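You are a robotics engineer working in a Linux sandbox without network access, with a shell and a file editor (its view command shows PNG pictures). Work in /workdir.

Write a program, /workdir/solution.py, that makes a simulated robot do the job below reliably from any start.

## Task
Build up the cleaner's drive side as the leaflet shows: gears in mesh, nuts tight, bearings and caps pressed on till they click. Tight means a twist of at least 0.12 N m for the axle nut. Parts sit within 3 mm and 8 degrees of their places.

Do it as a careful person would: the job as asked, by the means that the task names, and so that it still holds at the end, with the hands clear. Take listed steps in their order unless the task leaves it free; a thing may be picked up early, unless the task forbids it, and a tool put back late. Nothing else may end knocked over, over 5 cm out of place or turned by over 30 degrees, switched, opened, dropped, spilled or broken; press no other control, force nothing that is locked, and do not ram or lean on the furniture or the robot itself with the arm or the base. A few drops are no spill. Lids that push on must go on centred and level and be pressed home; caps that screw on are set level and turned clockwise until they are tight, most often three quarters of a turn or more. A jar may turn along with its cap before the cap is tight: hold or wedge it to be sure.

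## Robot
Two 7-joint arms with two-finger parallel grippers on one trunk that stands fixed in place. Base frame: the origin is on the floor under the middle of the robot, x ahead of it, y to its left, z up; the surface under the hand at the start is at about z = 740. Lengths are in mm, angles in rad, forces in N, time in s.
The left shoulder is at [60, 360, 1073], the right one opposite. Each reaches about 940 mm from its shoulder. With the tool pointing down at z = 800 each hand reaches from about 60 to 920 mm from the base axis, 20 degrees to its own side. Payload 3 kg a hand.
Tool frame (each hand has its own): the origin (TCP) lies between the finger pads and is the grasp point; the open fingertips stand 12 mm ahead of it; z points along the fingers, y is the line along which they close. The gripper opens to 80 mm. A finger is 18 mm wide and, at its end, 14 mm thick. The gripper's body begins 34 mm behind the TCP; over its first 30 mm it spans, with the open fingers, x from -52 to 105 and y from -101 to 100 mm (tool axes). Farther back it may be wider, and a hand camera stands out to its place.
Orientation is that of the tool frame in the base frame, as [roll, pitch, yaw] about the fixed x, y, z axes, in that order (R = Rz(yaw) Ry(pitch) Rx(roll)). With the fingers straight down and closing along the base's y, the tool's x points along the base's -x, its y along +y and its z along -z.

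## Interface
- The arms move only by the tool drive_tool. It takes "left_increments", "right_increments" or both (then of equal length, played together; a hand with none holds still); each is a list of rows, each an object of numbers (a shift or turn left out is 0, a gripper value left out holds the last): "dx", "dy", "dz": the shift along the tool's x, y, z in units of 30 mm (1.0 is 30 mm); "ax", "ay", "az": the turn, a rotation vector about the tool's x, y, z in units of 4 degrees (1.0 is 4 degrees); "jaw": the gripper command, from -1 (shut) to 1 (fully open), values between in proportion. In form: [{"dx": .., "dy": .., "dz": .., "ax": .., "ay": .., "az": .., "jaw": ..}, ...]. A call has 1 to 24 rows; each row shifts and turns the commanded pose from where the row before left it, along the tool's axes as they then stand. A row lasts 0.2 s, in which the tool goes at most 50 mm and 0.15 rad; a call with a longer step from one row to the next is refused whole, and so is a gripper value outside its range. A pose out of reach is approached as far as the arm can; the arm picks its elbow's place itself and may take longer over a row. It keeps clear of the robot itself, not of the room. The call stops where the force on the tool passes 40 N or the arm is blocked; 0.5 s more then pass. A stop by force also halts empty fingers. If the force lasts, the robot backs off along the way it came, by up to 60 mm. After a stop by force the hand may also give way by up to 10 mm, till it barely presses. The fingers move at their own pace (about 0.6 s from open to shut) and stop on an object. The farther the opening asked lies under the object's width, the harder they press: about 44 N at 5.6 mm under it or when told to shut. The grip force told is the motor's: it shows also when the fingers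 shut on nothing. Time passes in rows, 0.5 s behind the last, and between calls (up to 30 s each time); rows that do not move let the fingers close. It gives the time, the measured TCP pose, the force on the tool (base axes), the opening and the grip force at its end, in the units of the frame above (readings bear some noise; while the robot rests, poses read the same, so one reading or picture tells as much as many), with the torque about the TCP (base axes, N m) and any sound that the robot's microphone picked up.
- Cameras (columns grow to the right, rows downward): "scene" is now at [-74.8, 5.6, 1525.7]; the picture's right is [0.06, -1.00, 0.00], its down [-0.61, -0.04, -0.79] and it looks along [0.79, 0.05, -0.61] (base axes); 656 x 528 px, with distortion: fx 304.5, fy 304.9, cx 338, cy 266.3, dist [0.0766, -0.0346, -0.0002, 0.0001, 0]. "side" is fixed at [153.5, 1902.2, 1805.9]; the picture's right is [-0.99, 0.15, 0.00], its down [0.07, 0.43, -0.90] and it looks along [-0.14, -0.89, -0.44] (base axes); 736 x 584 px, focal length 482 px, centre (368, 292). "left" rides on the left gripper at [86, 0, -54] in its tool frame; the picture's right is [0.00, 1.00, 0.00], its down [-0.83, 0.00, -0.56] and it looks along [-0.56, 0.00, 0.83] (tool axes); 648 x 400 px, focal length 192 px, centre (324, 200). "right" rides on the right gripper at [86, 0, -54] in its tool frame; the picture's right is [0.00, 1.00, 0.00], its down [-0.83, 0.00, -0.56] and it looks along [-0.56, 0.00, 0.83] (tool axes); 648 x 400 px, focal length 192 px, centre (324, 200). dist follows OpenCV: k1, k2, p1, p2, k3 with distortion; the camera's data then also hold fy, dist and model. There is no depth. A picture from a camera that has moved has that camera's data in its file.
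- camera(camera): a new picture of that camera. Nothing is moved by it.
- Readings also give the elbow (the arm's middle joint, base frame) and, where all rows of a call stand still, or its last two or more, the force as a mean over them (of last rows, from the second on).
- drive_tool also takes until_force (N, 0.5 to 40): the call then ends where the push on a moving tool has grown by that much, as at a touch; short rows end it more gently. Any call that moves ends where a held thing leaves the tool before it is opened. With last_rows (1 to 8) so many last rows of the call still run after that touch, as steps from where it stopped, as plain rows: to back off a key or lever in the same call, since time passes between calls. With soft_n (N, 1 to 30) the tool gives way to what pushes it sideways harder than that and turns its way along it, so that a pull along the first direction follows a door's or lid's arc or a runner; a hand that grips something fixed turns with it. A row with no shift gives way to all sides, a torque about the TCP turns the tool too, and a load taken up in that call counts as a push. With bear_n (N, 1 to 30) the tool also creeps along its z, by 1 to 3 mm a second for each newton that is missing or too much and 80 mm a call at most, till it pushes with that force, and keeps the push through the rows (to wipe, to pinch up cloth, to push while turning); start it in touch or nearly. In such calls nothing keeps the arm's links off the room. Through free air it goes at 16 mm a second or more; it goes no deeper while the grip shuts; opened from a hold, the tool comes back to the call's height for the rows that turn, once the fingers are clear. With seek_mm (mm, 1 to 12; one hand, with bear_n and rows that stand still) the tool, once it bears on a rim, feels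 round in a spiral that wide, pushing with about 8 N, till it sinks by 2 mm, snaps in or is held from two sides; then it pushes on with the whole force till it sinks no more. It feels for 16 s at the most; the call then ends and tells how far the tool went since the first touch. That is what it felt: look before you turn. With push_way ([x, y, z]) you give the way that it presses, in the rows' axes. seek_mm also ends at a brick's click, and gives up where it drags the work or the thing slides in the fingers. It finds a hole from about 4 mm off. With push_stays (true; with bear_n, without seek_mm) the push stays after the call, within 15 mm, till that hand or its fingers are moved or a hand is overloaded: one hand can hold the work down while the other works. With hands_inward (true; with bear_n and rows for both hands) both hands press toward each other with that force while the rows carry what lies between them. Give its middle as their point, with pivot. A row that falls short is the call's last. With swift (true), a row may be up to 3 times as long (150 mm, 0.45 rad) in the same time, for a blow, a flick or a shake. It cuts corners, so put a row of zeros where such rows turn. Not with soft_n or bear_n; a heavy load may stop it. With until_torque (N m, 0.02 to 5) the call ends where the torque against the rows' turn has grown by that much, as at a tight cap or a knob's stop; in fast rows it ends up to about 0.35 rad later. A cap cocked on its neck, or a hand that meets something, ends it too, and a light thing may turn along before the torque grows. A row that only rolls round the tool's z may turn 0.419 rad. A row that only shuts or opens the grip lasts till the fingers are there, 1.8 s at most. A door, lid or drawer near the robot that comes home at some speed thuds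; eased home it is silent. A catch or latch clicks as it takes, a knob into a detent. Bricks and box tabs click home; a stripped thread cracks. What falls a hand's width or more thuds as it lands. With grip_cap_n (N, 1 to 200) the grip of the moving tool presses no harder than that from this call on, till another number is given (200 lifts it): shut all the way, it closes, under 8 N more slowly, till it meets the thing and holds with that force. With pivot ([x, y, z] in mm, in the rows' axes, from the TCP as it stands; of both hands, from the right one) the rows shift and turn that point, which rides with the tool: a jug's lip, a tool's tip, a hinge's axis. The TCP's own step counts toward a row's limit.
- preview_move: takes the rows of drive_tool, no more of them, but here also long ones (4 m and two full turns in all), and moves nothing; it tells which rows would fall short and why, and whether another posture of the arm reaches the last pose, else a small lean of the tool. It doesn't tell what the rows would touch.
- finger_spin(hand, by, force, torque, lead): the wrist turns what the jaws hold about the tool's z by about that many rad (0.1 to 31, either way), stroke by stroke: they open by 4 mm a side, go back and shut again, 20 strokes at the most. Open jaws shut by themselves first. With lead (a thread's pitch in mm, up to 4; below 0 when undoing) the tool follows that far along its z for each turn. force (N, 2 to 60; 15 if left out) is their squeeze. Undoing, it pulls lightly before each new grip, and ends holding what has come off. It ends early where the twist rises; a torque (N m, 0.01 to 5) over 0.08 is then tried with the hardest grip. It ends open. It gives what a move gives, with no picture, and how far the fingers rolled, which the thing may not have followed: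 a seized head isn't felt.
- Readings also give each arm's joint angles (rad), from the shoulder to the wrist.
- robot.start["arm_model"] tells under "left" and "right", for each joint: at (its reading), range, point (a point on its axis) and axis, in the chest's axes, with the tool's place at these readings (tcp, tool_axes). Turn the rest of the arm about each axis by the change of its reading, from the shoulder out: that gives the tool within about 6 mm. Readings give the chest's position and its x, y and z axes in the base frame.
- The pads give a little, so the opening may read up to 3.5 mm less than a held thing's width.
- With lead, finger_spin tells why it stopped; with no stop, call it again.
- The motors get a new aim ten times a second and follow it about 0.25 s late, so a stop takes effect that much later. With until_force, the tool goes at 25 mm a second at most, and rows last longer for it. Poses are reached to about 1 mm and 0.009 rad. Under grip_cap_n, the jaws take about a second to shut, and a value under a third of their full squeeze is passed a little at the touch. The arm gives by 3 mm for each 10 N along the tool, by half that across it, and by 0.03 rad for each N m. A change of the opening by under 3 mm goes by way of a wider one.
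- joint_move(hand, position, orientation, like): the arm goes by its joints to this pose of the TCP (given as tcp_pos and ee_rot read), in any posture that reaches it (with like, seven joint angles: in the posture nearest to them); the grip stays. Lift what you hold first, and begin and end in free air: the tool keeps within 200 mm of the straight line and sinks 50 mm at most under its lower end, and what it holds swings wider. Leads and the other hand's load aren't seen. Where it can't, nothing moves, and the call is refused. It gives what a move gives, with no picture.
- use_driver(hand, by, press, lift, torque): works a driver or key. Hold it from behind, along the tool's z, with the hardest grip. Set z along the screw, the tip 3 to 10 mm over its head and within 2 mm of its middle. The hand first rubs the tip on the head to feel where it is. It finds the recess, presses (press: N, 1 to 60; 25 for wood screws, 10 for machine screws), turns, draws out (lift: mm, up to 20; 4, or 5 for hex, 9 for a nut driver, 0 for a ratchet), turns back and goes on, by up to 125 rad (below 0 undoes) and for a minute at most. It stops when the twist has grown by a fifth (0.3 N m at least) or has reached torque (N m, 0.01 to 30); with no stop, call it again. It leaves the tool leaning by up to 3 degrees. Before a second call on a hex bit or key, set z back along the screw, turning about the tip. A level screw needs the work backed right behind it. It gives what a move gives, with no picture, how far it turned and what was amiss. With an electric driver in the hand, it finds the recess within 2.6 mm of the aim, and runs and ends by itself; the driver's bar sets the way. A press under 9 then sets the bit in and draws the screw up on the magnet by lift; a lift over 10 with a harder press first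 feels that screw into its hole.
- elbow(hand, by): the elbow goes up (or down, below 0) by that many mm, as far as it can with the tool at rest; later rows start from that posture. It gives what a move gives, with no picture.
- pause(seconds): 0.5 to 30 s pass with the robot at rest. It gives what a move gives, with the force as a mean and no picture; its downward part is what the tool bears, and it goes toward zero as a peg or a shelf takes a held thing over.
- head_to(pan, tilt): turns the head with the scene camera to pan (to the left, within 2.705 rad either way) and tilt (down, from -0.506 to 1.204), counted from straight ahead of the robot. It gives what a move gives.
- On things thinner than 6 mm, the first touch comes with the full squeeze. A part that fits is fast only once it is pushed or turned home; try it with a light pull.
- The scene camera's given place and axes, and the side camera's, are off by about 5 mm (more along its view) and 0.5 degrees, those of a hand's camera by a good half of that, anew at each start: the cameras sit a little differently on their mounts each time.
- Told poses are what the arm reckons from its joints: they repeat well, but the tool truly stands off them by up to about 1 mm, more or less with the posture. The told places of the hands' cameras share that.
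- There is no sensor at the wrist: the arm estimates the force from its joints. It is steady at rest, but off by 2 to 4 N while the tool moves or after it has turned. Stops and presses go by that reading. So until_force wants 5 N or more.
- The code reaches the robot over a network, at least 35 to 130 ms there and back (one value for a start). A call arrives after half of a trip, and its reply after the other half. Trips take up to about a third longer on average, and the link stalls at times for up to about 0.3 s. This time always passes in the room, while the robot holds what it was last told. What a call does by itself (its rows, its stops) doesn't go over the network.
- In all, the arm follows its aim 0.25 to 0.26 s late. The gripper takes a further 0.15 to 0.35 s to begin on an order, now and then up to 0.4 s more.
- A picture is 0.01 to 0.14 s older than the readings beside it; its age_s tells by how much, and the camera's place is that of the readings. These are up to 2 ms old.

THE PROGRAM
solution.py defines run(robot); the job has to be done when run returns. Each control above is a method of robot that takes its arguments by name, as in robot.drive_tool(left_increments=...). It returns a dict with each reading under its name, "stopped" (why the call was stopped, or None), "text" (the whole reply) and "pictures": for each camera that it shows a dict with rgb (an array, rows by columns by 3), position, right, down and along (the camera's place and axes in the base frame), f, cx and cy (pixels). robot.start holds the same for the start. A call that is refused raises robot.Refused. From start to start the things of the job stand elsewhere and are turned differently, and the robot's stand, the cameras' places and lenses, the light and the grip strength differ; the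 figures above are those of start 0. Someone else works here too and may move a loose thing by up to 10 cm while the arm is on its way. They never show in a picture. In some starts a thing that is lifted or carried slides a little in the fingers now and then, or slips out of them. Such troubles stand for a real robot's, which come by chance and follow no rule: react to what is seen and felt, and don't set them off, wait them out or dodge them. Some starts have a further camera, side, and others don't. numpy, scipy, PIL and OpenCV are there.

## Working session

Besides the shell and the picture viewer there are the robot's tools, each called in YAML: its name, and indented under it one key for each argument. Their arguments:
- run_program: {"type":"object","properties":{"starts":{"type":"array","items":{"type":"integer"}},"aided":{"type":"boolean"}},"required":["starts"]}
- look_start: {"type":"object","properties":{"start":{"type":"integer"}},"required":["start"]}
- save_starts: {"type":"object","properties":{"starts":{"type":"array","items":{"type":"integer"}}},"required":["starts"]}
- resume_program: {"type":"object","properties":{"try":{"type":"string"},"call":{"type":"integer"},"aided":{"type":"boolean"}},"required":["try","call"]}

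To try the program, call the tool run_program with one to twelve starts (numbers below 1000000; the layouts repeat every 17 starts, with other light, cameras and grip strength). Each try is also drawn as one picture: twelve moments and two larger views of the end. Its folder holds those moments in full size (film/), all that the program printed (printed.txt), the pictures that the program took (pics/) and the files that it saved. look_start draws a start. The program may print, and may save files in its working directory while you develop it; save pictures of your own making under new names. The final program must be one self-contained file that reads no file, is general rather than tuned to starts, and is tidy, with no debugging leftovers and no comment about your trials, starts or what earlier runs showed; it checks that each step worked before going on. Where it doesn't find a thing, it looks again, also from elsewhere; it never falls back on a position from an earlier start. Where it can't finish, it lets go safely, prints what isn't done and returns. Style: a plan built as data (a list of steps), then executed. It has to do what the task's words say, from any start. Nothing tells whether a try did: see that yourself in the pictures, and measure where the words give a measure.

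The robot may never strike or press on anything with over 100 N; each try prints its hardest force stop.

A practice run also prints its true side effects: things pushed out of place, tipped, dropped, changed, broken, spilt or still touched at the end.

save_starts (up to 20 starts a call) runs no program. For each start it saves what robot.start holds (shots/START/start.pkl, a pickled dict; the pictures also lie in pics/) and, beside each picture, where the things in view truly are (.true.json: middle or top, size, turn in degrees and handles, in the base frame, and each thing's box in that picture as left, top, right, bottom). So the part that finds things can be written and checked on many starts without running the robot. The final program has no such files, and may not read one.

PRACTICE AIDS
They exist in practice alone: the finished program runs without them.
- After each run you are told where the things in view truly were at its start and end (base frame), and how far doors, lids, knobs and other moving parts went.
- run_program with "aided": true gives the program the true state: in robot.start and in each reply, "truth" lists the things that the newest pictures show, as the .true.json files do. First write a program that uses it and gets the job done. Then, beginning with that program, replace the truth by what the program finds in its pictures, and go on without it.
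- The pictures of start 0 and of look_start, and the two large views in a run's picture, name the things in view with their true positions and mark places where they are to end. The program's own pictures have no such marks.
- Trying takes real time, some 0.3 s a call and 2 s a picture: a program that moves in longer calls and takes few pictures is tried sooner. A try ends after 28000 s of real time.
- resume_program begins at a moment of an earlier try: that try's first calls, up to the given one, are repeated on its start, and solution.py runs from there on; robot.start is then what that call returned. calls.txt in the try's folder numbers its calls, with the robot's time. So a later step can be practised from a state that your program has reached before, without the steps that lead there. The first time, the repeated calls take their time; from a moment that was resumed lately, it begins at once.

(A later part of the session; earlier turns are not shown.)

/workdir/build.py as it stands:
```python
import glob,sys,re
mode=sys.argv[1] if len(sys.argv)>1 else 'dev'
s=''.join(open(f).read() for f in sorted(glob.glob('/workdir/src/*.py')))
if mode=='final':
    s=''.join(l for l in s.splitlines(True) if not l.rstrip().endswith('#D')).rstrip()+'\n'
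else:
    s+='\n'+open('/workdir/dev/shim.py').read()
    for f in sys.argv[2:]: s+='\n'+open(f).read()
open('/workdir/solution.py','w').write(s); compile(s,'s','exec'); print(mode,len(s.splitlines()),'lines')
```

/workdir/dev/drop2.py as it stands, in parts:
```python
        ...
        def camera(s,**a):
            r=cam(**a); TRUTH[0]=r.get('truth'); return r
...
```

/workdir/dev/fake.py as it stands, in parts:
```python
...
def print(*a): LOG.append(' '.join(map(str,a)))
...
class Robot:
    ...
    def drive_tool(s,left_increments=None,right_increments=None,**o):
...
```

```bash
cd /workdir; sed -n 120,260p runs/025_start441/log.txt | cut -c1-200; grep -n "stock" runs/025_start441/log.txt | sed -n 2,4p | cut -c1-900
```

```text
    l 249.7 [836.6 436.9  97.4] [-150.    0.] q [-0.2  1.1  0.2  1.  -0.2  1.1 -2.7] f [-1.7, -0.7, 3.7] w 79.9  
  pic 21 look_at<examine
  seen [('bearing', 884.0, 465.0, 0.86)]
  pinned bearing [884.54 464.76] [ 0.54 -0.24] 1.0
  pick bearing left [884.54 464.76] -0.0 cost 84.29940287141306
    l 252.9 [882.8 464.3  29. ] [-160.  -24.] q [-0.2  1.2  0.1  1.1 -0.3  0.5 -2.7] f [-1.9, 0.7, 4.3] w 36.8  
    l 254.1 [883.4 464.6  16. ] [-160.  -24.] q [-0.2  1.2  0.1  1.1 -0.3  0.5 -2.7] f [-0.3, -1.2, 0.5] w 36.8 {'until_force': 10} 
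    l 255.3 [883.4 464.7  16.1] [-160.  -24.] q [-0.2  1.2  0.1  1.1 -0.3  0.5 -2.7] f [-0.4, -1.4, 0.2] w 0.0  
the bearing did not come between the fingers: trying again
    l 256.5 [883.4 464.7  16. ] [-160.  -24.] q [-0.2  1.2  0.1  1.1 -0.3  0.5 -2.7] f [-0.3, -1.6, 0.3] w 8.0  
    l 258.5 [883.5 464.8  99.1] [-160.  -24.] q [-0.2  1.   0.1  1.2 -0.3  0.5 -2.7] f [-0.3, -1.4, -1.3] w 8.0  
    l 260.9 [841.3 459.1 133.1] [-172.8    0. ] q [-0.2  1.1  0.2  0.9 -0.2  1.2 -3.1] f [0.4, -0.8, -0.3] w 79.9  
  pic 22 views_round<search
    l 265.0 [841.3 459.6 132.9] [-82.8   0. ] q [-0.1  1.1  0.   0.9 -0.   1.2 -1.6] f [0.3, -0.5, -1.6] w 79.9  
  pic 23 views_round<search
    l 269.2 [841.3 459.2 133.7] [7.2 0. ] q [-0.   1.1 -0.2  0.9  0.2  1.2 -0.1] f [2.3, 0.9, -5.9] w 79.9  
  pic 24 views_round<search
    l 273.3 [840.2 459.4 133.3] [97.2  0. ] q [ 0.1  1.1 -0.5  0.9  0.4  1.2  1.4] f [5.5, 1.4, -10.2] w 79.9  
  pic 25 views_round<search
  blobs [(958.0, 505.0, 10.0, 0.93), (961.0, 295.0, 55.0, 0.55), (787.0, 634.0, 28.0, 0.49), (745.0, 580.0, 79.0, 0.48), (910.0, 634.0, 76.0, 0.42)]
    l 275.6 [835.  485.   64.4] [99.2  0. ] q [ 0.1  1.2 -0.4  0.9  0.5  1.1  1.4] f [5.9, 1.5, -10.2] w 79.9  
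  pic 26 views_round<inspect
    l 279.8 [835.  484.6  64.3] [9.2 0. ] q [-0.   1.2 -0.2  0.9  0.2  1.1 -0.1] f [2.3, 1.4, -5.9] w 79.9  
  pic 27 views_round<inspect
    l 284.0 [835.2 485.   64.5] [-80.8   0. ] q [-0.2  1.2  0.   0.9  0.   1.1 -1.6] f [1.9, -0.3, -2.2] w 79.9  
  pic 28 views_round<inspect
    l 288.3 [835.  484.8  64.6] [-170.8    0. ] q [-0.3  1.2  0.2  0.9 -0.3  1.1 -3. ] f [-0.1, -0.8, -0.3] w 79.9  
  pic 29 views_round<inspect
  blobs [(961.0, 505.0, 4.0, 0.89), (970.0, 496.0, 79.0, 0.31), (898.0, 496.0, 40.0, 0.26), (1012.0, 478.0, 67.0, 0.23), (976.0, 445.0, 43.0, 0.21)]
  fallen bearing [959.16 505.42 747.22] [0.26 0.   0.97] fill 0.47 [(79, 0.48, [959.5, 505.6, 746.9], [0.39, 0.05, 0.92]), (154, 0.62, [959.1, 505.0, 744.4], [0.07, -0.01, 1.0])]
== 4 fetch_far_parts t 288.3
there is no room to take the bearing: trying again
    l 290.9 [835.1 484.8  64.7] [-170.8    0. ] q [-0.3  1.2  0.2  0.9 -0.3  1.1 -3. ] f [-0.3, -0.8, 0.0] w 79.9  
    l 292.3 [835.1 485.1  99.5] [-170.8    0. ] q [-0.3  1.1  0.3  1.  -0.3  1.1 -3. ] f [0.2, -0.2, 0.1] w 79.9  
== 5 fetch_far_parts t 292.3
there is no room to take the bearing: trying again
    l 295.6 [580.3 360.9 190.3] [-180.   -24.1] q [-0.5  0.1  0.4  2.6 -0.2  0.1 -3. ] f [-0.1, 0.0, -0.5] w 79.9  
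  pic 30 survey_views<recover
    l 298.7 [809.5 359.9 189.4] [-180.   -24.1] q [-0.3  0.6  0.3  1.7 -0.4  0.4 -2.9] f [-0.5, -0.9, -0.2] w 79.9  
  pic 31 survey_views<recover
    l 302.1 [789.7  79.9 189.3] [-201.   -24.1] q [ 0.   0.8  0.4  1.5 -0.5  0.5 -2.9] f [-0.2, -0.8, -0.8] w 79.9  
  pic 32 survey_views<recover
    l 305.0 [580.1  80.7 190. ] [-208.3  -24.1] q [-0.   0.3  0.5  2.3 -0.5  0.2 -2.8] f [0.4, -0.6, -0.5] w 79.9  
  pic 33 survey_views<recover
    l 310.6 [502.9 349.7 259.9] [-47.5  -5.5] q [-0.1 -0.2  0.1  2.5 -0.1  0.9 -0.8] f [3.0, -0.9, -3.4] w 79.9  
    l 313.0 [480.7 429.4 280.5] [0. 0.] q [-0.2 -0.3  0.1  2.5  0.   0.9 -0.2] f [3.3, -0.6, -6.4] w 79.9  
    r 314.0 [ 480.9 -430.3  280.5] [0. 0.] q [ 0.7 -0.5 -0.9  2.5 -0.4  1.   0.2] f [-3.8, -0.4, -0.6] w 31.2  
    r 316.3 [ 481.4 -429.9  280.4] [0. 0.] q [-0.2 -0.3 -0.   2.5 -0.   0.9 -0.2] f [-2.3, -0.3, 0.6] w 31.2 {'hand': 'right', 'position': [480.9, -430.3, 1020.3], 'orientation': [-3.141, 0.0, 3.138],
    r 322.4 [ 570.2 -368.2  199.6] [161.6 -21.6] q [ 0.   0.  -0.1  2.6 -0.5  0.2 -2.4] f [0.8, -0.1, 0.1] w 79.8  
    r 324.0 [ 579.9 -360.5  190. ] [180.  -24.1] q [-0.1  0.1  0.1  2.6 -0.1  0.1 -3.1] f [0.7, -1.1, 1.0] w 79.8  
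  pic 34 survey_views<recover
    r 327.2 [ 809.8 -360.   191.1] [180.  -24.1] q [-0.   0.6  0.   1.7 -0.1  0.4 -3.1] f [0.1, 0.4, -0.4] w 79.8  
  pic 35 survey_views<recover
    r 330.5 [790.9 -79.8 190.8] [201.  -24.1] q [ 0.2  0.7  0.1  1.5 -0.2  0.5 -3. ] f [0.6, 0.5, -0.2] w 79.8  
  pic 36 survey_views<recover
    r 333.4 [580.1 -81.  190.4] [208.3 -24.1] q [ 0.2  0.2  0.2  2.4 -0.2  0.1 -3. ] f [1.1, -0.4, -0.4] w 79.8  
  pic 37 survey_views<recover
  stock [('large gear', 638.0, -253.0, 0.97), ('pinion', 598.0, 150.0, 0.96), ('small gear', 605.0, 350.0, 0.94), ('cap', 926.0, 322.0, 0.94), ('cover', 900.0, 154.0, 0.91), ('cap', 806.0, -350.0, 0.9
== 6 fetch_far_parts t 333.4
there is no room to take the bearing: trying again
    r 347.7 [ 502.7 -349.7  259.1] [47.5 -5.5] q [ 0.3 -0.2 -0.3  2.5 -0.2  0.9 -0.7] f [-1.4, 0.4, 1.2] w 79.8  
    r 350.1 [ 480.  -430.   280.4] [0. 0.] q [ 0.1 -0.3 -0.3  2.5 -0.1  0.9 -0.1] f [-3.0, 0.2, -0.3] w 79.8  
    l 355.6 [585.2 459.5 194.6] [-162.  -23.] q [-0.2  0.1  0.   2.5 -0.3  0.1 -2.8] f [-0.7, 0.0, -1.0] w 79.9  
    l 357.0 [590.4 459.4 190.2] [-169.3  -24.1] q [-0.3  0.1  0.1  2.5 -0.   0.1 -3.1] f [0.8, -0.5, -0.7] w 79.9  
  pic 38 survey_views<recover
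    l 360.1 [819.9 460.4 190.5] [-172.5  -24.1] q [-0.2  0.7  0.1  1.6 -0.1  0.4 -3.1] f [-0.6, -0.7, -0.4] w 79.9  
  pic 39 survey_views<recover
    l 363.5 [800.1 180.4 190.4] [-193.7  -24.1] q [ 0.1  0.7  0.2  1.7 -0.2  0.4 -3. ] f [0.4, 0.6, -1.3] w 79.9  
  pic 40 survey_views<recover
    l 366.4 [589.7 180.2 190.1] [-198.8  -24.1] q [-0.   0.2  0.3  2.5 -0.2  0.1 -3. ] f [-1.0, -0.2, -0.6] w 79.9  
  pic 41 survey_views<recover
    l 372.0 [499.8 383.7 263.7] [-36.8  -4.5] q [ 0.  -0.2 -0.1  2.5 -0.1  0.9 -0.6] f [3.4, -0.2, -3.4] w 79.9  
    l 374.2 [479.6 430.9 280.1] [0. 0.] q [-0.1 -0.3 -0.1  2.5 -0.   0.9 -0.1] f [3.3, 0.4, -6.2] w 79.9  
    r 379.6 [ 585.9 -458.9  193.9] [162. -23.] q [ 0.1  0.1 -0.3  2.5 -0.1  0.1 -2.9] f [0.8, 0.9, -0.4] w 79.8  
    r 381.0 [ 590.6 -459.4  189.8] [169.3 -24.1] q [-0.   0.1 -0.2  2.5  0.1  0.1 -3.2] f [0.5, 0.4, -0.2] w 79.8  
  pic 42 survey_views<recover
    r 384.2 [ 819.5 -460.3  189.4] [172.5 -24.1] q [-0.   0.7 -0.1  1.6  0.1  0.4 -3.2] f [1.2, 0.1, 0.3] w 79.8  
  pic 43 survey_views<recover
    r 387.5 [ 800.6 -180.1  189.7] [193.7 -24.1] q [ 0.3  0.6 -0.   1.7  0.   0.4 -3.2] f [0.4, 0.1, 0.5] w 79.8  
  pic 44 survey_views<recover
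    r 390.5 [ 589.5 -179.6  189.8] [198.8 -24.1] q [ 0.3  0.2  0.   2.5  0.   0.1 -3.2] f [1.5, 0.3, 0.2] w 79.8  
  pic 45 survey_views<recover
  stock [('small gear', 605.0, 350.0, 0.95), ('pinion', 598.0, 150.0, 0.93), ('large gear', 638.0, -253.0, 0.92), ('cover', 902.0, 156.0, 0.91), ('cap', 611.0, 230.0, 0.91), ('roller', 572.0, -138.0, 
== 7 fetch_far_parts t 390.5
there is no room to take the bearing: trying again
    r 403.8 [ 500.1 -384.1  263.9] [36.8 -4.5] q [ 0.4 -0.2 -0.5  2.5 -0.2  0.9 -0.6] f [-2.7, -0.8, -0.6] w 79.8  
    r 406.0 [ 480.2 -429.9  280.9] [0. 0.] q [ 0.3 -0.3 -0.4  2.5 -0.2  0.9 -0. ] f [-2.7, 0.3, -0.2] w 79.8  
    l 411.5 [523.8 341.4 200.6] [-161.6  -21.2] q [ 0.2 -0.1 -0.2  2.7 -0.6  0.2 -2.3] f [-0.1, -0.6, -0.9] w 79.9  
    l 413.3 [529.4 329.4 189.5] [-183.7  -24.1] q [ 0.4 -0.1 -0.3  2.7 -0.2  0.  -3. ] f [-0.8, -1.8, -0.3] w 79.9  
  pic 46 survey_views<recover
    l 416.4 [760.1 329.1 189.3] [-182.5  -24.1] q [ 0.3  0.5 -0.3  1.9  0.3  0.3 -3.4] f [-0.7, -0.1, -0.1] w 79.9  
  pic 47 survey_views<recover
    l 419.8 [738.8  49.7 190.5] [-204.5  -24.1] q [ 0.6  0.6 -0.1  1.7  0.2  0.4 -3.3] f [-0.4, -0.7, -0.5] w 79.9  
  pic 48 survey_views<recover
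    l 422.7 [530.3  50.7 189.8] [-213.4  -24.1] q [ 0.7  0.2 -0.1  2.4  0.1  0.1 -3.2] f [-1.1, -0.4, -2.7] w 79.9  
  pic 49 survey_views<recover
    l 428.3 [491.4 339.  258.9] [-51.5  -5.8] q [ 0.8 -0.3 -0.7  2.5 -0.3  1.  -0.6] f [2.4, -1.6, -2.8] w 79.9  
    l 430.9 [479.3 429.9 280.4] [0. 0.] q [ 0.5 -0.4 -0.6  2.5 -0.3  0.9  0.1] f [1.9, -0.1, -5.9] w 79.9  
    r 436.4 [ 524.2 -342.2  201.1] [161.6 -21.2] q [ 0.5 -0.1 -0.5  2.7 -0.7  0.3 -2.2] f [0.4, -0.3, 1.1] w 79.8  
    r 438.4 [ 529.7 -330.2  190. ] [183.7 -24.1] q [ 0.7 -0.1 -0.7  2.7 -0.4  0.  -2.9] f [1.1, 0.1, -1.1] w 79.8  
  pic 50 survey_views<recover
    r 439.5 [ 531.  -330.4  190.1] [183.7 -24.1] q [ 0.7 -0.1 -0.7  2.7 -0.3  0.  -2.9] f [-0.2, 0.1, -0.6] w 79.8  
    r 440.4 [ 531.2 -330.4  189.8] [183.7 -24.1] q [ 0.8 -0.1 -0.8  2.7 -0.3  0.  -2.9] f [1.2, -0.8, -0.4] w 79.8 {'hand': 'right', 'position': [531.0, -330.4, 929.9], 'orientation': [-3.136, -0.422,
    r 443.5 [ 759.5 -330.2  190.7] [182.5 -24.1] q [ 0.3  0.5 -0.3  1.9  0.4  0.3 -3.4] f [1.0, -0.1, 0.8] w 79.8  
  pic 51 survey_views<recover
    r 446.9 [739.8 -49.9 189.9] [204.5 -24.1] q [ 0.6  0.6 -0.2  1.7  0.2  0.4 -3.3] f [1.2, -0.2, -0.6] w 79.8  
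  pic 52 survey_views<recover
    r 449.9 [530.2 -51.2 189.9] [213.4 -24.1] q [ 0.8  0.2 -0.2  2.4  0.2  0.1 -3.3] f [1.1, 0.0, 0.9] w 79.8  
  pic 53 survey_views<recover
  stock [('large gear', 638.0, -254.0, 0.98), ('small gear', 605.0, 351.0, 0.95), ('pinion', 598.0, 149.0, 0.95), ('cap', 805.0, -349.0, 0.93), ('cap', 829.0, -307.0, 0.93), ('cap', 610.0, 233.0, 0.92
== 8 fetch_far_parts t 449.9
there is no room to take the bearing: trying again
    r 464.0 [ 492.5 -338.6  258.1] [51.5 -5.8] q [ 0.9 -0.3 -0.8  2.5 -0.3  1.  -0.6] f [-1.5, 0.3, 0.5] w 79.8  
    r 466.6 [ 480.5 -430.9  279.7] [0. 0.] q [ 0.6 -0.4 -0.7  2.5 -0.3  0.9  0.1] f [-2.0, 0.3, 0.0] w 79.8  
    l 467.6 [479.4 430.5 280.2] [0. 0.] q [ 0.5 -0.4 -0.6  2.5 -0.3  0.9  0.1] f [2.9, 0.5, -6.0] w 79.9  
    l 469.5 [479.2 430.2 280.3] [0. 0.] q [-0.2 -0.3 -0.   2.5 -0.   0.9 -0.2] f [3.8, 0.5, -4.0] w 79.9 {'hand': 'left', 'position': [479.4, 430.5, 1020.0], 'orientation': [-3.141, 0.004, -3.141], 'l
    l 475.0 [554.  402.4 197.4] [-160.8  -22. ] q [ 0.  -0.  -0.1  2.6 -0.4  0.2 -2.5] f [-0.1, -2.2, -1.2] w 79.9  
    l 476.6 [560.1 399.9 189.9] [-175.4  -24.1] q [ 0.   0.  -0.1  2.6  0.1  0.1 -3.2] f [0.3, -1.7, 0.1] w 79.9  
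  pic 54 survey_views<recover
    l 479.7 [790.6 400.8 189.5] [-176.9  -24.1] q [-0.   0.6 -0.   1.8  0.   0.4 -3.2] f [-0.5, -1.2, -0.3] w 79.9  
  pic 55 survey_views<recover
    l 483.1 [770.5 120.2 189.6] [-198.7  -24.1] q [ 0.3  0.6  0.   1.7 -0.1  0.4 -3.1] f [-0.8, -1.1, -0.4] w 79.9  
  pic 56 survey_views<recover
    l 486.1 [560.  120.1 189.2] [-205.6  -24.1] q [ 0.3  0.1  0.1  2.5 -0.1  0.1 -3.1] f [0.0, -1.8, -1.6] w 79.9  
  pic 57 survey_views<recover
    l 491.7 [497.  362.9 259.9] [-44.1  -5.2] q [ 0.3 -0.2 -0.3  2.5 -0.2  0.9 -0.6] f [2.4, -1.2, -4.7] w 79.9  
    l 494.1 [480.2 430.3 279.7] [0. 0.] q [ 0.2 -0.3 -0.3  2.5 -0.1  0.9 -0.1] f [2.5, 0.2, -6.0] w 79.9  
    r 495.1 [ 480.6 -430.1  280.2] [0. 0.] q [ 0.6 -0.4 -0.7  2.5 -0.3  0.9  0.1] f [-2.1, -0.6, 0.2] w 79.8  
    r 497.1 [ 480.9 -430.1  280.3] [0. 0.] q [-0.2 -0.3 -0.   2.5 -0.   0.9 -0.2] f [-2.0, 0.2, -0.3] w 79.8 {'hand': 'right', 'position': [480.6, -430.1, 1020.0], 'orientation': [3.14, 0.002, -3.14],
    r 502.6 [ 552.7 -402.   198. ] [160.8 -22. ] q [ 0.  -0.  -0.1  2.6 -0.4  0.2 -2.5] f [0.8, 1.3, 0.2] w 79.8  
    r 504.2 [ 559.5 -400.1  190.3] [175.4 -24.1] q [ 0.   0.  -0.1  2.7  0.   0.1 -3.2] f [1.2, -0.2, 0.1] w 79.8  
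  pic 58 survey_views<recover
    r 507.3 [ 789.3 -400.2  188.8] [176.9 -24.1] q [-0.   0.6 -0.   1.8  0.   0.4 -3.2] f [0.2, 0.7, -0.1] w 79.8  
  pic 59 survey_views<recover
    r 510.6 [ 770.6 -120.1  190.8] [198.7 -24.1] q [ 0.3  0.6  0.1  1.7 -0.1  0.4 -3.1] f [1.4, 1.5, -0.2] w 79.8  
  pic 60 survey_views<recover
    r 513.6 [ 560.  -120.5  189.6] [205.6 -24.1] q [ 0.3  0.1  0.1  2.5 -0.1  0.1 -3.1] f [0.5, 0.6, -0.6] w 79.8  
  pic 61 survey_views<recover
  stock [('small gear', 605.0, 350.0, 0.95), ('pinion', 598.0, 149.0, 0.94), ('cover', 900.0, 154.0, 0.92), ('cap', 926.0, 323.0, 0.91), ('cap', 806.0, -351.0, 0.9), ('large gear', 638.0, -254.0, 0.9)
== 9 fetch_far_parts t 513.6
there is no room to take the bearing: trying again
78:  stock [('small gear', 605.0, 350.0, 0.94), ('pinion', 598.0, 149.0, 0.93), ('cover', 900.0, 154.0, 0.92), ('cap', 926.0, 323.0, 0.91), ('cap', 806.0, -351.0, 0.89), ('roller', 572.0, -138.0, 0.89), ('large gear', 638.0, -254.0, 0.88), ('spacer', 631.0, -50.0, 0.88), ('cap', 830.0, -308.0, 0.87), ('roller', 725.0, 348.0, 0.85), ('bearing', 865.0, -77.0, 0.85), ('cap', 611.0, 228.0, 0.84), ('nut', 706.0, 434.0, 0.75), ('bearing', 884.0, 465.0, 0.75), ('wheel', 824.0, 356.0, 0.72), ('spacer', 710.0, 297.0, 0.72), ('wheel', 790.0, -208.0, 0.7), ('nut', 626.0, -346.0, 0.58)]
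177:  stock [('large gear', 638.0, -253.0, 0.97), ('pinion', 598.0, 150.0, 0.96), ('small gear', 605.0, 350.0, 0.94), ('cap', 926.0, 322.0, 0.94), ('cover', 900.0, 154.0, 0.91), ('cap', 806.0, -350.0, 0.91), ('cap', 830.0, -308.0, 0.91), ('roller', 572.0, -138.0, 0.89), ('cap', 612.0, 234.0, 0.88), ('roller', 725.0, 348.0, 0.86), ('spacer', 631.0, -50.0, 0.85), ('spacer', 710.0, 296.0, 0.82), ('nut', 706.0, 434.0, 0.72), ('bearing', 707.0, -148.0, 0.72), ('wheel', 824.0, 355.0, 0.71), ('bearing', 958.0, 505.0, 0.69), ('wheel', 790.0, -208.0, 0.69), ('nut', 627.0, -346.0, 0.59)]
202:  stock [('small gear', 605.0, 350.0, 0.95), ('pinion', 598.0, 150.0, 0.93), ('large gear', 638.0, -253.0, 0.92), ('cover', 902.0, 156.0, 0.91), ('cap', 611.0, 230.0, 0.91), ('roller', 572.0, -138.0, 0.89), ('spacer', 631.0, -50.0, 0.88), ('bearing', 709.0, -148.0, 0.87), ('cap', 829.0, -303.0, 0.84), ('roller', 724.0, 348.0, 0.83), ('cap', 806.0, -352.0, 0.83), ('cap', 927.0, 324.0, 0.79), ('spacer', 709.0, 297.0, 0.79), ('wheel', 790.0, -208.0, 0.75), ('wheel', 824.0, 355.0, 0.73), ('bearing', 959.0, 505.0, 0.7), ('nut', 706.0, 434.0, 0.68), ('nut', 627.0, -346.0, 0.68)]
```

View /workdir/runs/025_start441/film.png

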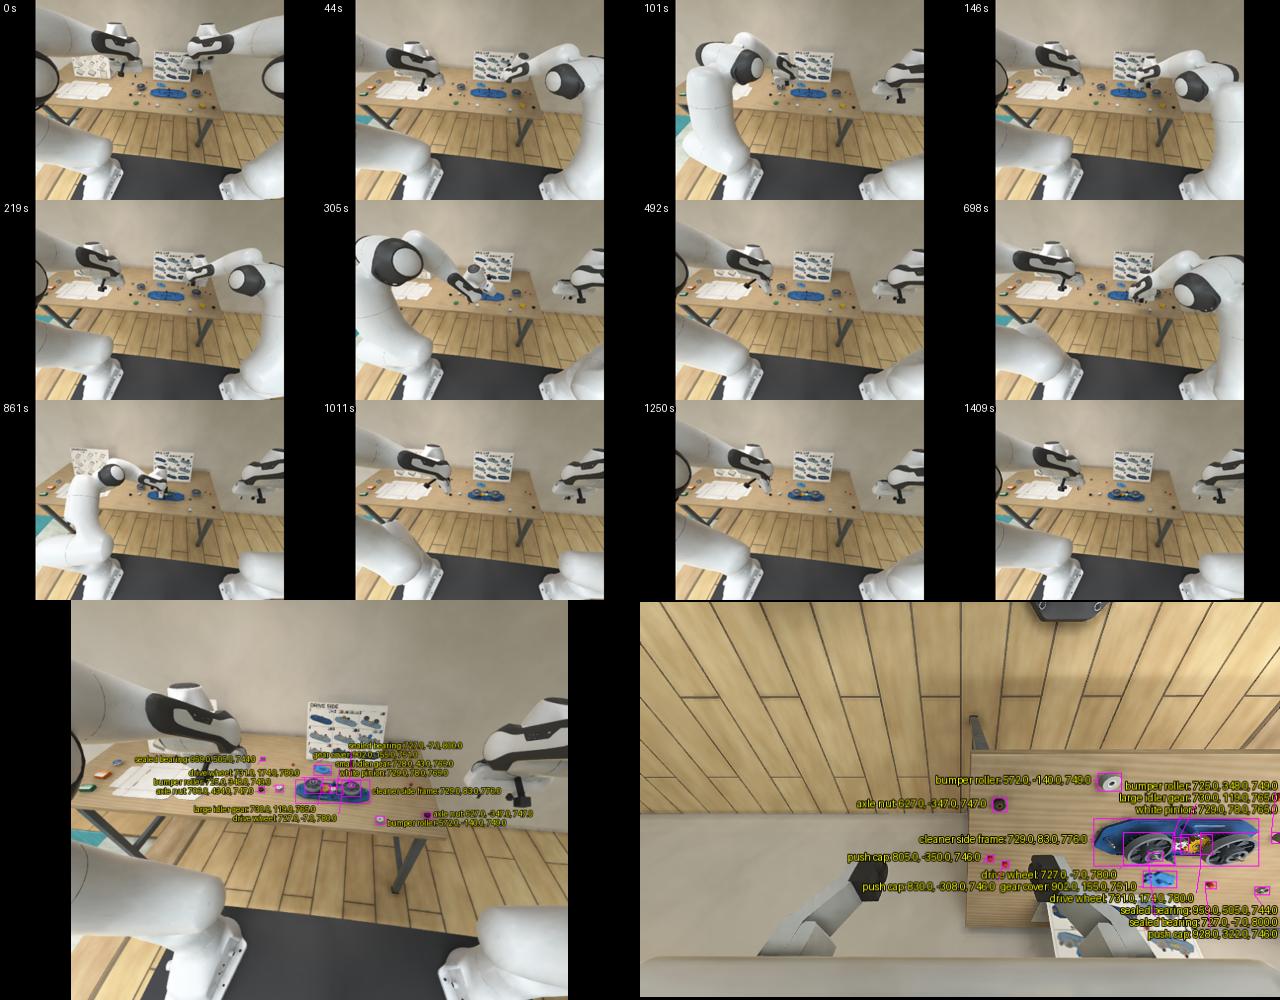

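```bash
cd /workdir; grep -nE " (24[3-9]|25[0-9])\.[0-9]" runs/025_start441/calls.txt | cut -c1-160; head -3 runs/025_start441/calls.txt | cut -c1-200; cat dev/resume.py; cat dev/shim.py; grep -l "not where it was\|did not come between" runs/*/log.txt
```

```text
95:95 243.4 s drive_tool
96:96 248.9 s drive_tool
97:97 249.7 s drive_tool
98:98 249.8 s camera
99:99 252.9 s drive_tool
100:100 254.1 s drive_tool
101:101 255.3 s drive_tool
102:102 256.5 s drive_tool
103:103 258.5 s drive_tool
1 2.4 s drive_tool
2 6.0 s drive_tool
3 11.4 s drive_tool
# resume.py RUN STATE [extra.py] : builds solution.py for resume_program; prints try and call
import sys,glob,pickle,base64,subprocess,os
d=glob.glob(f'/workdir/runs/{sys.argv[1]}*')[0]; S=pickle.load(open(d+'/states.pkl','rb'))[int(sys.argv[2])]
calls=[l.split() for l in open(d+'/calls.txt')]
n=[c[0] for c in calls if c[3]!='camera' and float(c[1])<=S['clock']+0.051][-1]
body='''
STATE=pickle.loads(__import__('base64').b64decode(%r))
def run(robot):
    builder=restored(robot,STATE)
    builder.get_bearings=lambda:None
    builder.build()
'''%base64.b64encode(pickle.dumps(S))
if len(sys.argv)>3: body+=open(sys.argv[3]).read()
open('/tmp/res_extra.py','w').write(body)
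subprocess.run(['python3','/workdir/build.py','dev','/tmp/res_extra.py'])
print(os.path.basename(d),'call',n,S['what'],S['clock'],[c for c in calls if c[0]==n])
import pickle, builtins, traceback
np.set_printoptions(suppress=True,linewidth=200,precision=2)
PICS=[]; TRUTH=[None]
def print(*a):
    with open('log.txt','a') as f: builtins.print(*a,file=f)
    if a and isinstance(a[0],str) and a[0].startswith(('Not done','The drive')): builtins.print(a[0][:110])
def extra(reply):
    return ' | '.join(l for l in reply['text'].split('\n') if l and not re.match(r'(clock|left_|right_|chest|head pan|right joints|left joints|stops so far)',l))[:420]
def keep(hand,picture):
    import sys
    f=sys._getframe(2)
    d=dict(picture); d['rgb']=None
    pl=BUILDER[0].place if BUILDER else None
    d.update(side=hand.side,mount=hand.told_mount,corr=hand.correction.copy(),w=hand.width,table=hand.table,clock=hand.reply['clock'],who=f.f_code.co_name+'<'+f.f_back.f_code.co_name,
      load=hand.load and (hand.load.part.name,hand.load.placement.copy()),frame=pl and pl.frame,fitted=pl and [PLAN.index(s) for s in pl.fitted])
    d['truth']=TRUTH[0]; d['loose']=pl and [(p.name,p.xy,p.yaw,p.score) for p in pl.loose]
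    PICS.append(d); print('  pic',len(PICS)-1,d['who'])
    pickle.dump(PICS,open('pics.pkl','wb'))

STATES=[]; BUILDER=[]
def mark(b,action,args):
    BUILDER[:]=[b]
    print('==',len(STATES),action.__name__,*args,'t',max(h.reply['clock'] for h in b.hands))
    STATES.append(dict(what=(action.__name__,str(args[0]) if args else ''),clock=max(h.reply['clock'] for h in b.hands),table=b.place.table,frame=b.place.frame,back=b.place.back,extent=b.place.extent,
        loose=[(p.name,p.xy,p.yaw,p.score) for p in b.place.loose],fitted=[PLAN.index(s) for s in b.place.fitted],
        hands=[dict(pose=h.pose,aim=h.aim,correction=h.correction,middle=h.middle,told_mount=h.told_mount,table=h.table,shoulder=h.shoulder,yaw_range=h.yaw_range,
                    _load=h.load and (h.load.part.name,h.load.placement,h.load.width,h.load.pitch)) for h in b.hands]))
    pickle.dump(STATES,open('states.pkl','wb'))

def restored(robot,S):
    """a Builder in the state S"""
    class Fake:
        start=dict(robot.start)
    Fake.start.update({'arm_model':{s:{'point':[[0,0,0]],'range':[[0,1]]*7} for s in('left','right')},'chest position':[0,0,0],
        'pictures':{s:dict(position=[0,0,0],right=[1,0,0],down=[0,1,0],along=[0,0,1]) for s in('left','right')}})
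    b=Builder(Fake); P=b.place; b.oriented=True
    P.table,P.frame,P.back,P.extent=S['table'],S['frame'],S['back'],S['extent']
    P.loose=[Part(*p) for p in S['loose']]; P.fitted=[PLAN[i] for i in S['fitted']]; b.done=list(P.fitted)
    for h,d in zip(b.hands,S['hands']):
        d=dict(d); L=d.pop('_load',None); h.__dict__.update(d); h.robot=robot
        if L: h.load=Load(Part(L[0],np.zeros(2),0,1),*L[1:])
    BUILDER[:]=[b]
    return b
runs/018_start13/log.txt
runs/018_start7/log.txt
runs/019_start0/log.txt
runs/019_start13/log.txt
runs/019_start5/log.txt
runs/020_start105/log.txt
runs/020_start117/log.txt
runs/022_start229/log.txt
runs/023_start304/log.txt
runs/023_start305/log.txt
runs/024_start420/log.txt
runs/025_start436/log.txt
runs/025_start441/log.txt
```

```bash
cd /workdir; cp -r src src_025; cat > solution.py <<'E'
def run(robot):
    for k in range(2):
        r = robot.camera(camera='left')
        print([(t.get('name'), t.get('middle')) for t in r.get('truth', []) if 'bearing' in str(t.get('name'))])
        if k == 0:
            r = robot.drive_tool(left_increments=[{'dz': -0.7}] * 3)
E
grep -h -B6 "not where it was\|did not come between" runs/019_start{0,13,5}/log.txt runs/020_start{105,117}/log.txt runs/024_start420/log.txt runs/025_start436/log.txt | grep -E "^==|not where|not come|seen|pick" | cut -c1-170
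```

```text
== 48 do cap at (5, 42) t 1644.9
  seen []
the cap is not where it was: trying again
== 19 do bearing at (90.9, 0) t 494.2
  seen [('cap', 584.0, -277.0, 0.95), ('cap', 671.0, -152.0, 0.82), ('bearing', 665.0, -297.0, 0.74)]
the bearing is not where it was: trying again
== 13 do large gear at (-35.45, 0) t 480.5
  seen [('large gear', 630.0, 269.0, 0.94), ('nut', 642.0, 163.0, 0.74)]
the large gear is not where it was: trying again
== 5 do spacer at (90.9, 0) t 319.9
  seen [('cap', 698.0, -320.0, 0.93), ('nut', 681.0, -384.0, 0.84), ('spacer', 723.0, -409.0, 0.81), ('bearing', 723.0, -468.0, 0.55), ('wheel', 824.0, -379.0, 0.42)]
the spacer is not where it was: trying again
== 20 do cover at (5, 0) t 1273.9
  seen [('cap', 589.0, -111.0, 0.85), ('cover', 614.0, 76.0, 0.81)]
the cover is not where it was: trying again
  pick pinion left [830.17 202.91] 16.8 cost 28.094254157775946
the pinion did not come between the fingers: trying again
== 17 do cover at (5, 0) t 1033.8
  seen [('cover', 726.0, 160.0, 0.95)]
the cover is not where it was: trying again
```

resume_program:
  try: "025_start441"
  call: 100
  aided: true

```text
start 441: the program ran to its end; ended at 256 s after 3 calls; force stops 0; side effects: none; picture: runs/026_start441/film.png
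truly, at the start (base frame, mm): cleaner side frame middle [770.0, 65.0, 776.0], turned -90.0 degrees; white pinion middle [599.0, 149.0, 746.0], turned -1.0 degrees; large idler gear middle [639.0, -255.0, 746.0], turned 83.0 degrees; small idler gear middle [606.0, 350.0, 746.0], turned 68.0 degrees; axle spacer middle [710.0, 297.0, 744.0], turned -134.0 degrees; drive wheel middle [824.0, 356.0, 761.0], turned -90.0 degrees; bumper roller middle [725.0, 348.0, 749.0], turned 65.0 degrees; axle spacer middle [632.0, -51.0, 744.0], turned -25.0 degrees; drive wheel middle [791.0, -210.0, 761.0], turned -145.0 degrees; bumper roller middle [572.0, -140.0, 749.0], turned -126.0 degrees; gear cover middle [902.0, 155.0, 751.0], turned 157.0 degrees; sealed bearing middle [885.0, 465.0, 744.0], turned -162.0 degrees; axle nut middle [706.0, 434.0, 747.0], turned 118.0 degrees; sealed bearing middle [865.0, -78.0, 744.0], turned 63.0 degrees; axle nut middle [627.0, -347.0, 747.0], turned 81.0 degrees; push cap middle [830.0, -308.0, 746.0], turned -60.0 degrees
truly, at the end (base frame, mm): cleaner side frame middle [730.0, 86.0, 776.0], turned -90.0 degrees; white pinion middle [599.0, 149.0, 746.0], turned -1.0 degrees; large idler gear middle [639.0, -255.0, 746.0], turned 83.0 degrees; small idler gear middle [606.0, 350.0, 746.0], turned 68.0 degrees; axle spacer middle [710.0, 297.0, 744.0], turned -134.0 degrees; drive wheel middle [824.0, 356.0, 761.0], turned -90.0 degrees; bumper roller middle [725.0, 348.0, 749.0], turned 65.0 degrees; axle spacer middle [632.0, -51.0, 744.0], turned -25.0 degrees; drive wheel middle [791.0, -210.0, 761.0], turned -145.0 degrees; bumper roller middle [572.0, -140.0, 749.0], turned -126.0 degrees; gear cover middle [902.0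, 155.0, 751.0], turned 157.0 degrees; sealed bearing middle [959.0, 505.0, 744.0], turned -166.0 degrees; axle nut middle [706.0, 434.0, 747.0], turned 118.0 degrees; sealed bearing middle [709.0, -149.0, 744.0], turned 64.0 degrees; axle nut middle [627.0, -347.0, 747.0], turned 81.0 degrees; push cap middle [928.0, 322.0, 746.0], turned 86.0 degrees
[('sealed bearing', None), ('sealed bearing', None)]
[('sealed bearing', None), ('sealed bearing', None)]
```

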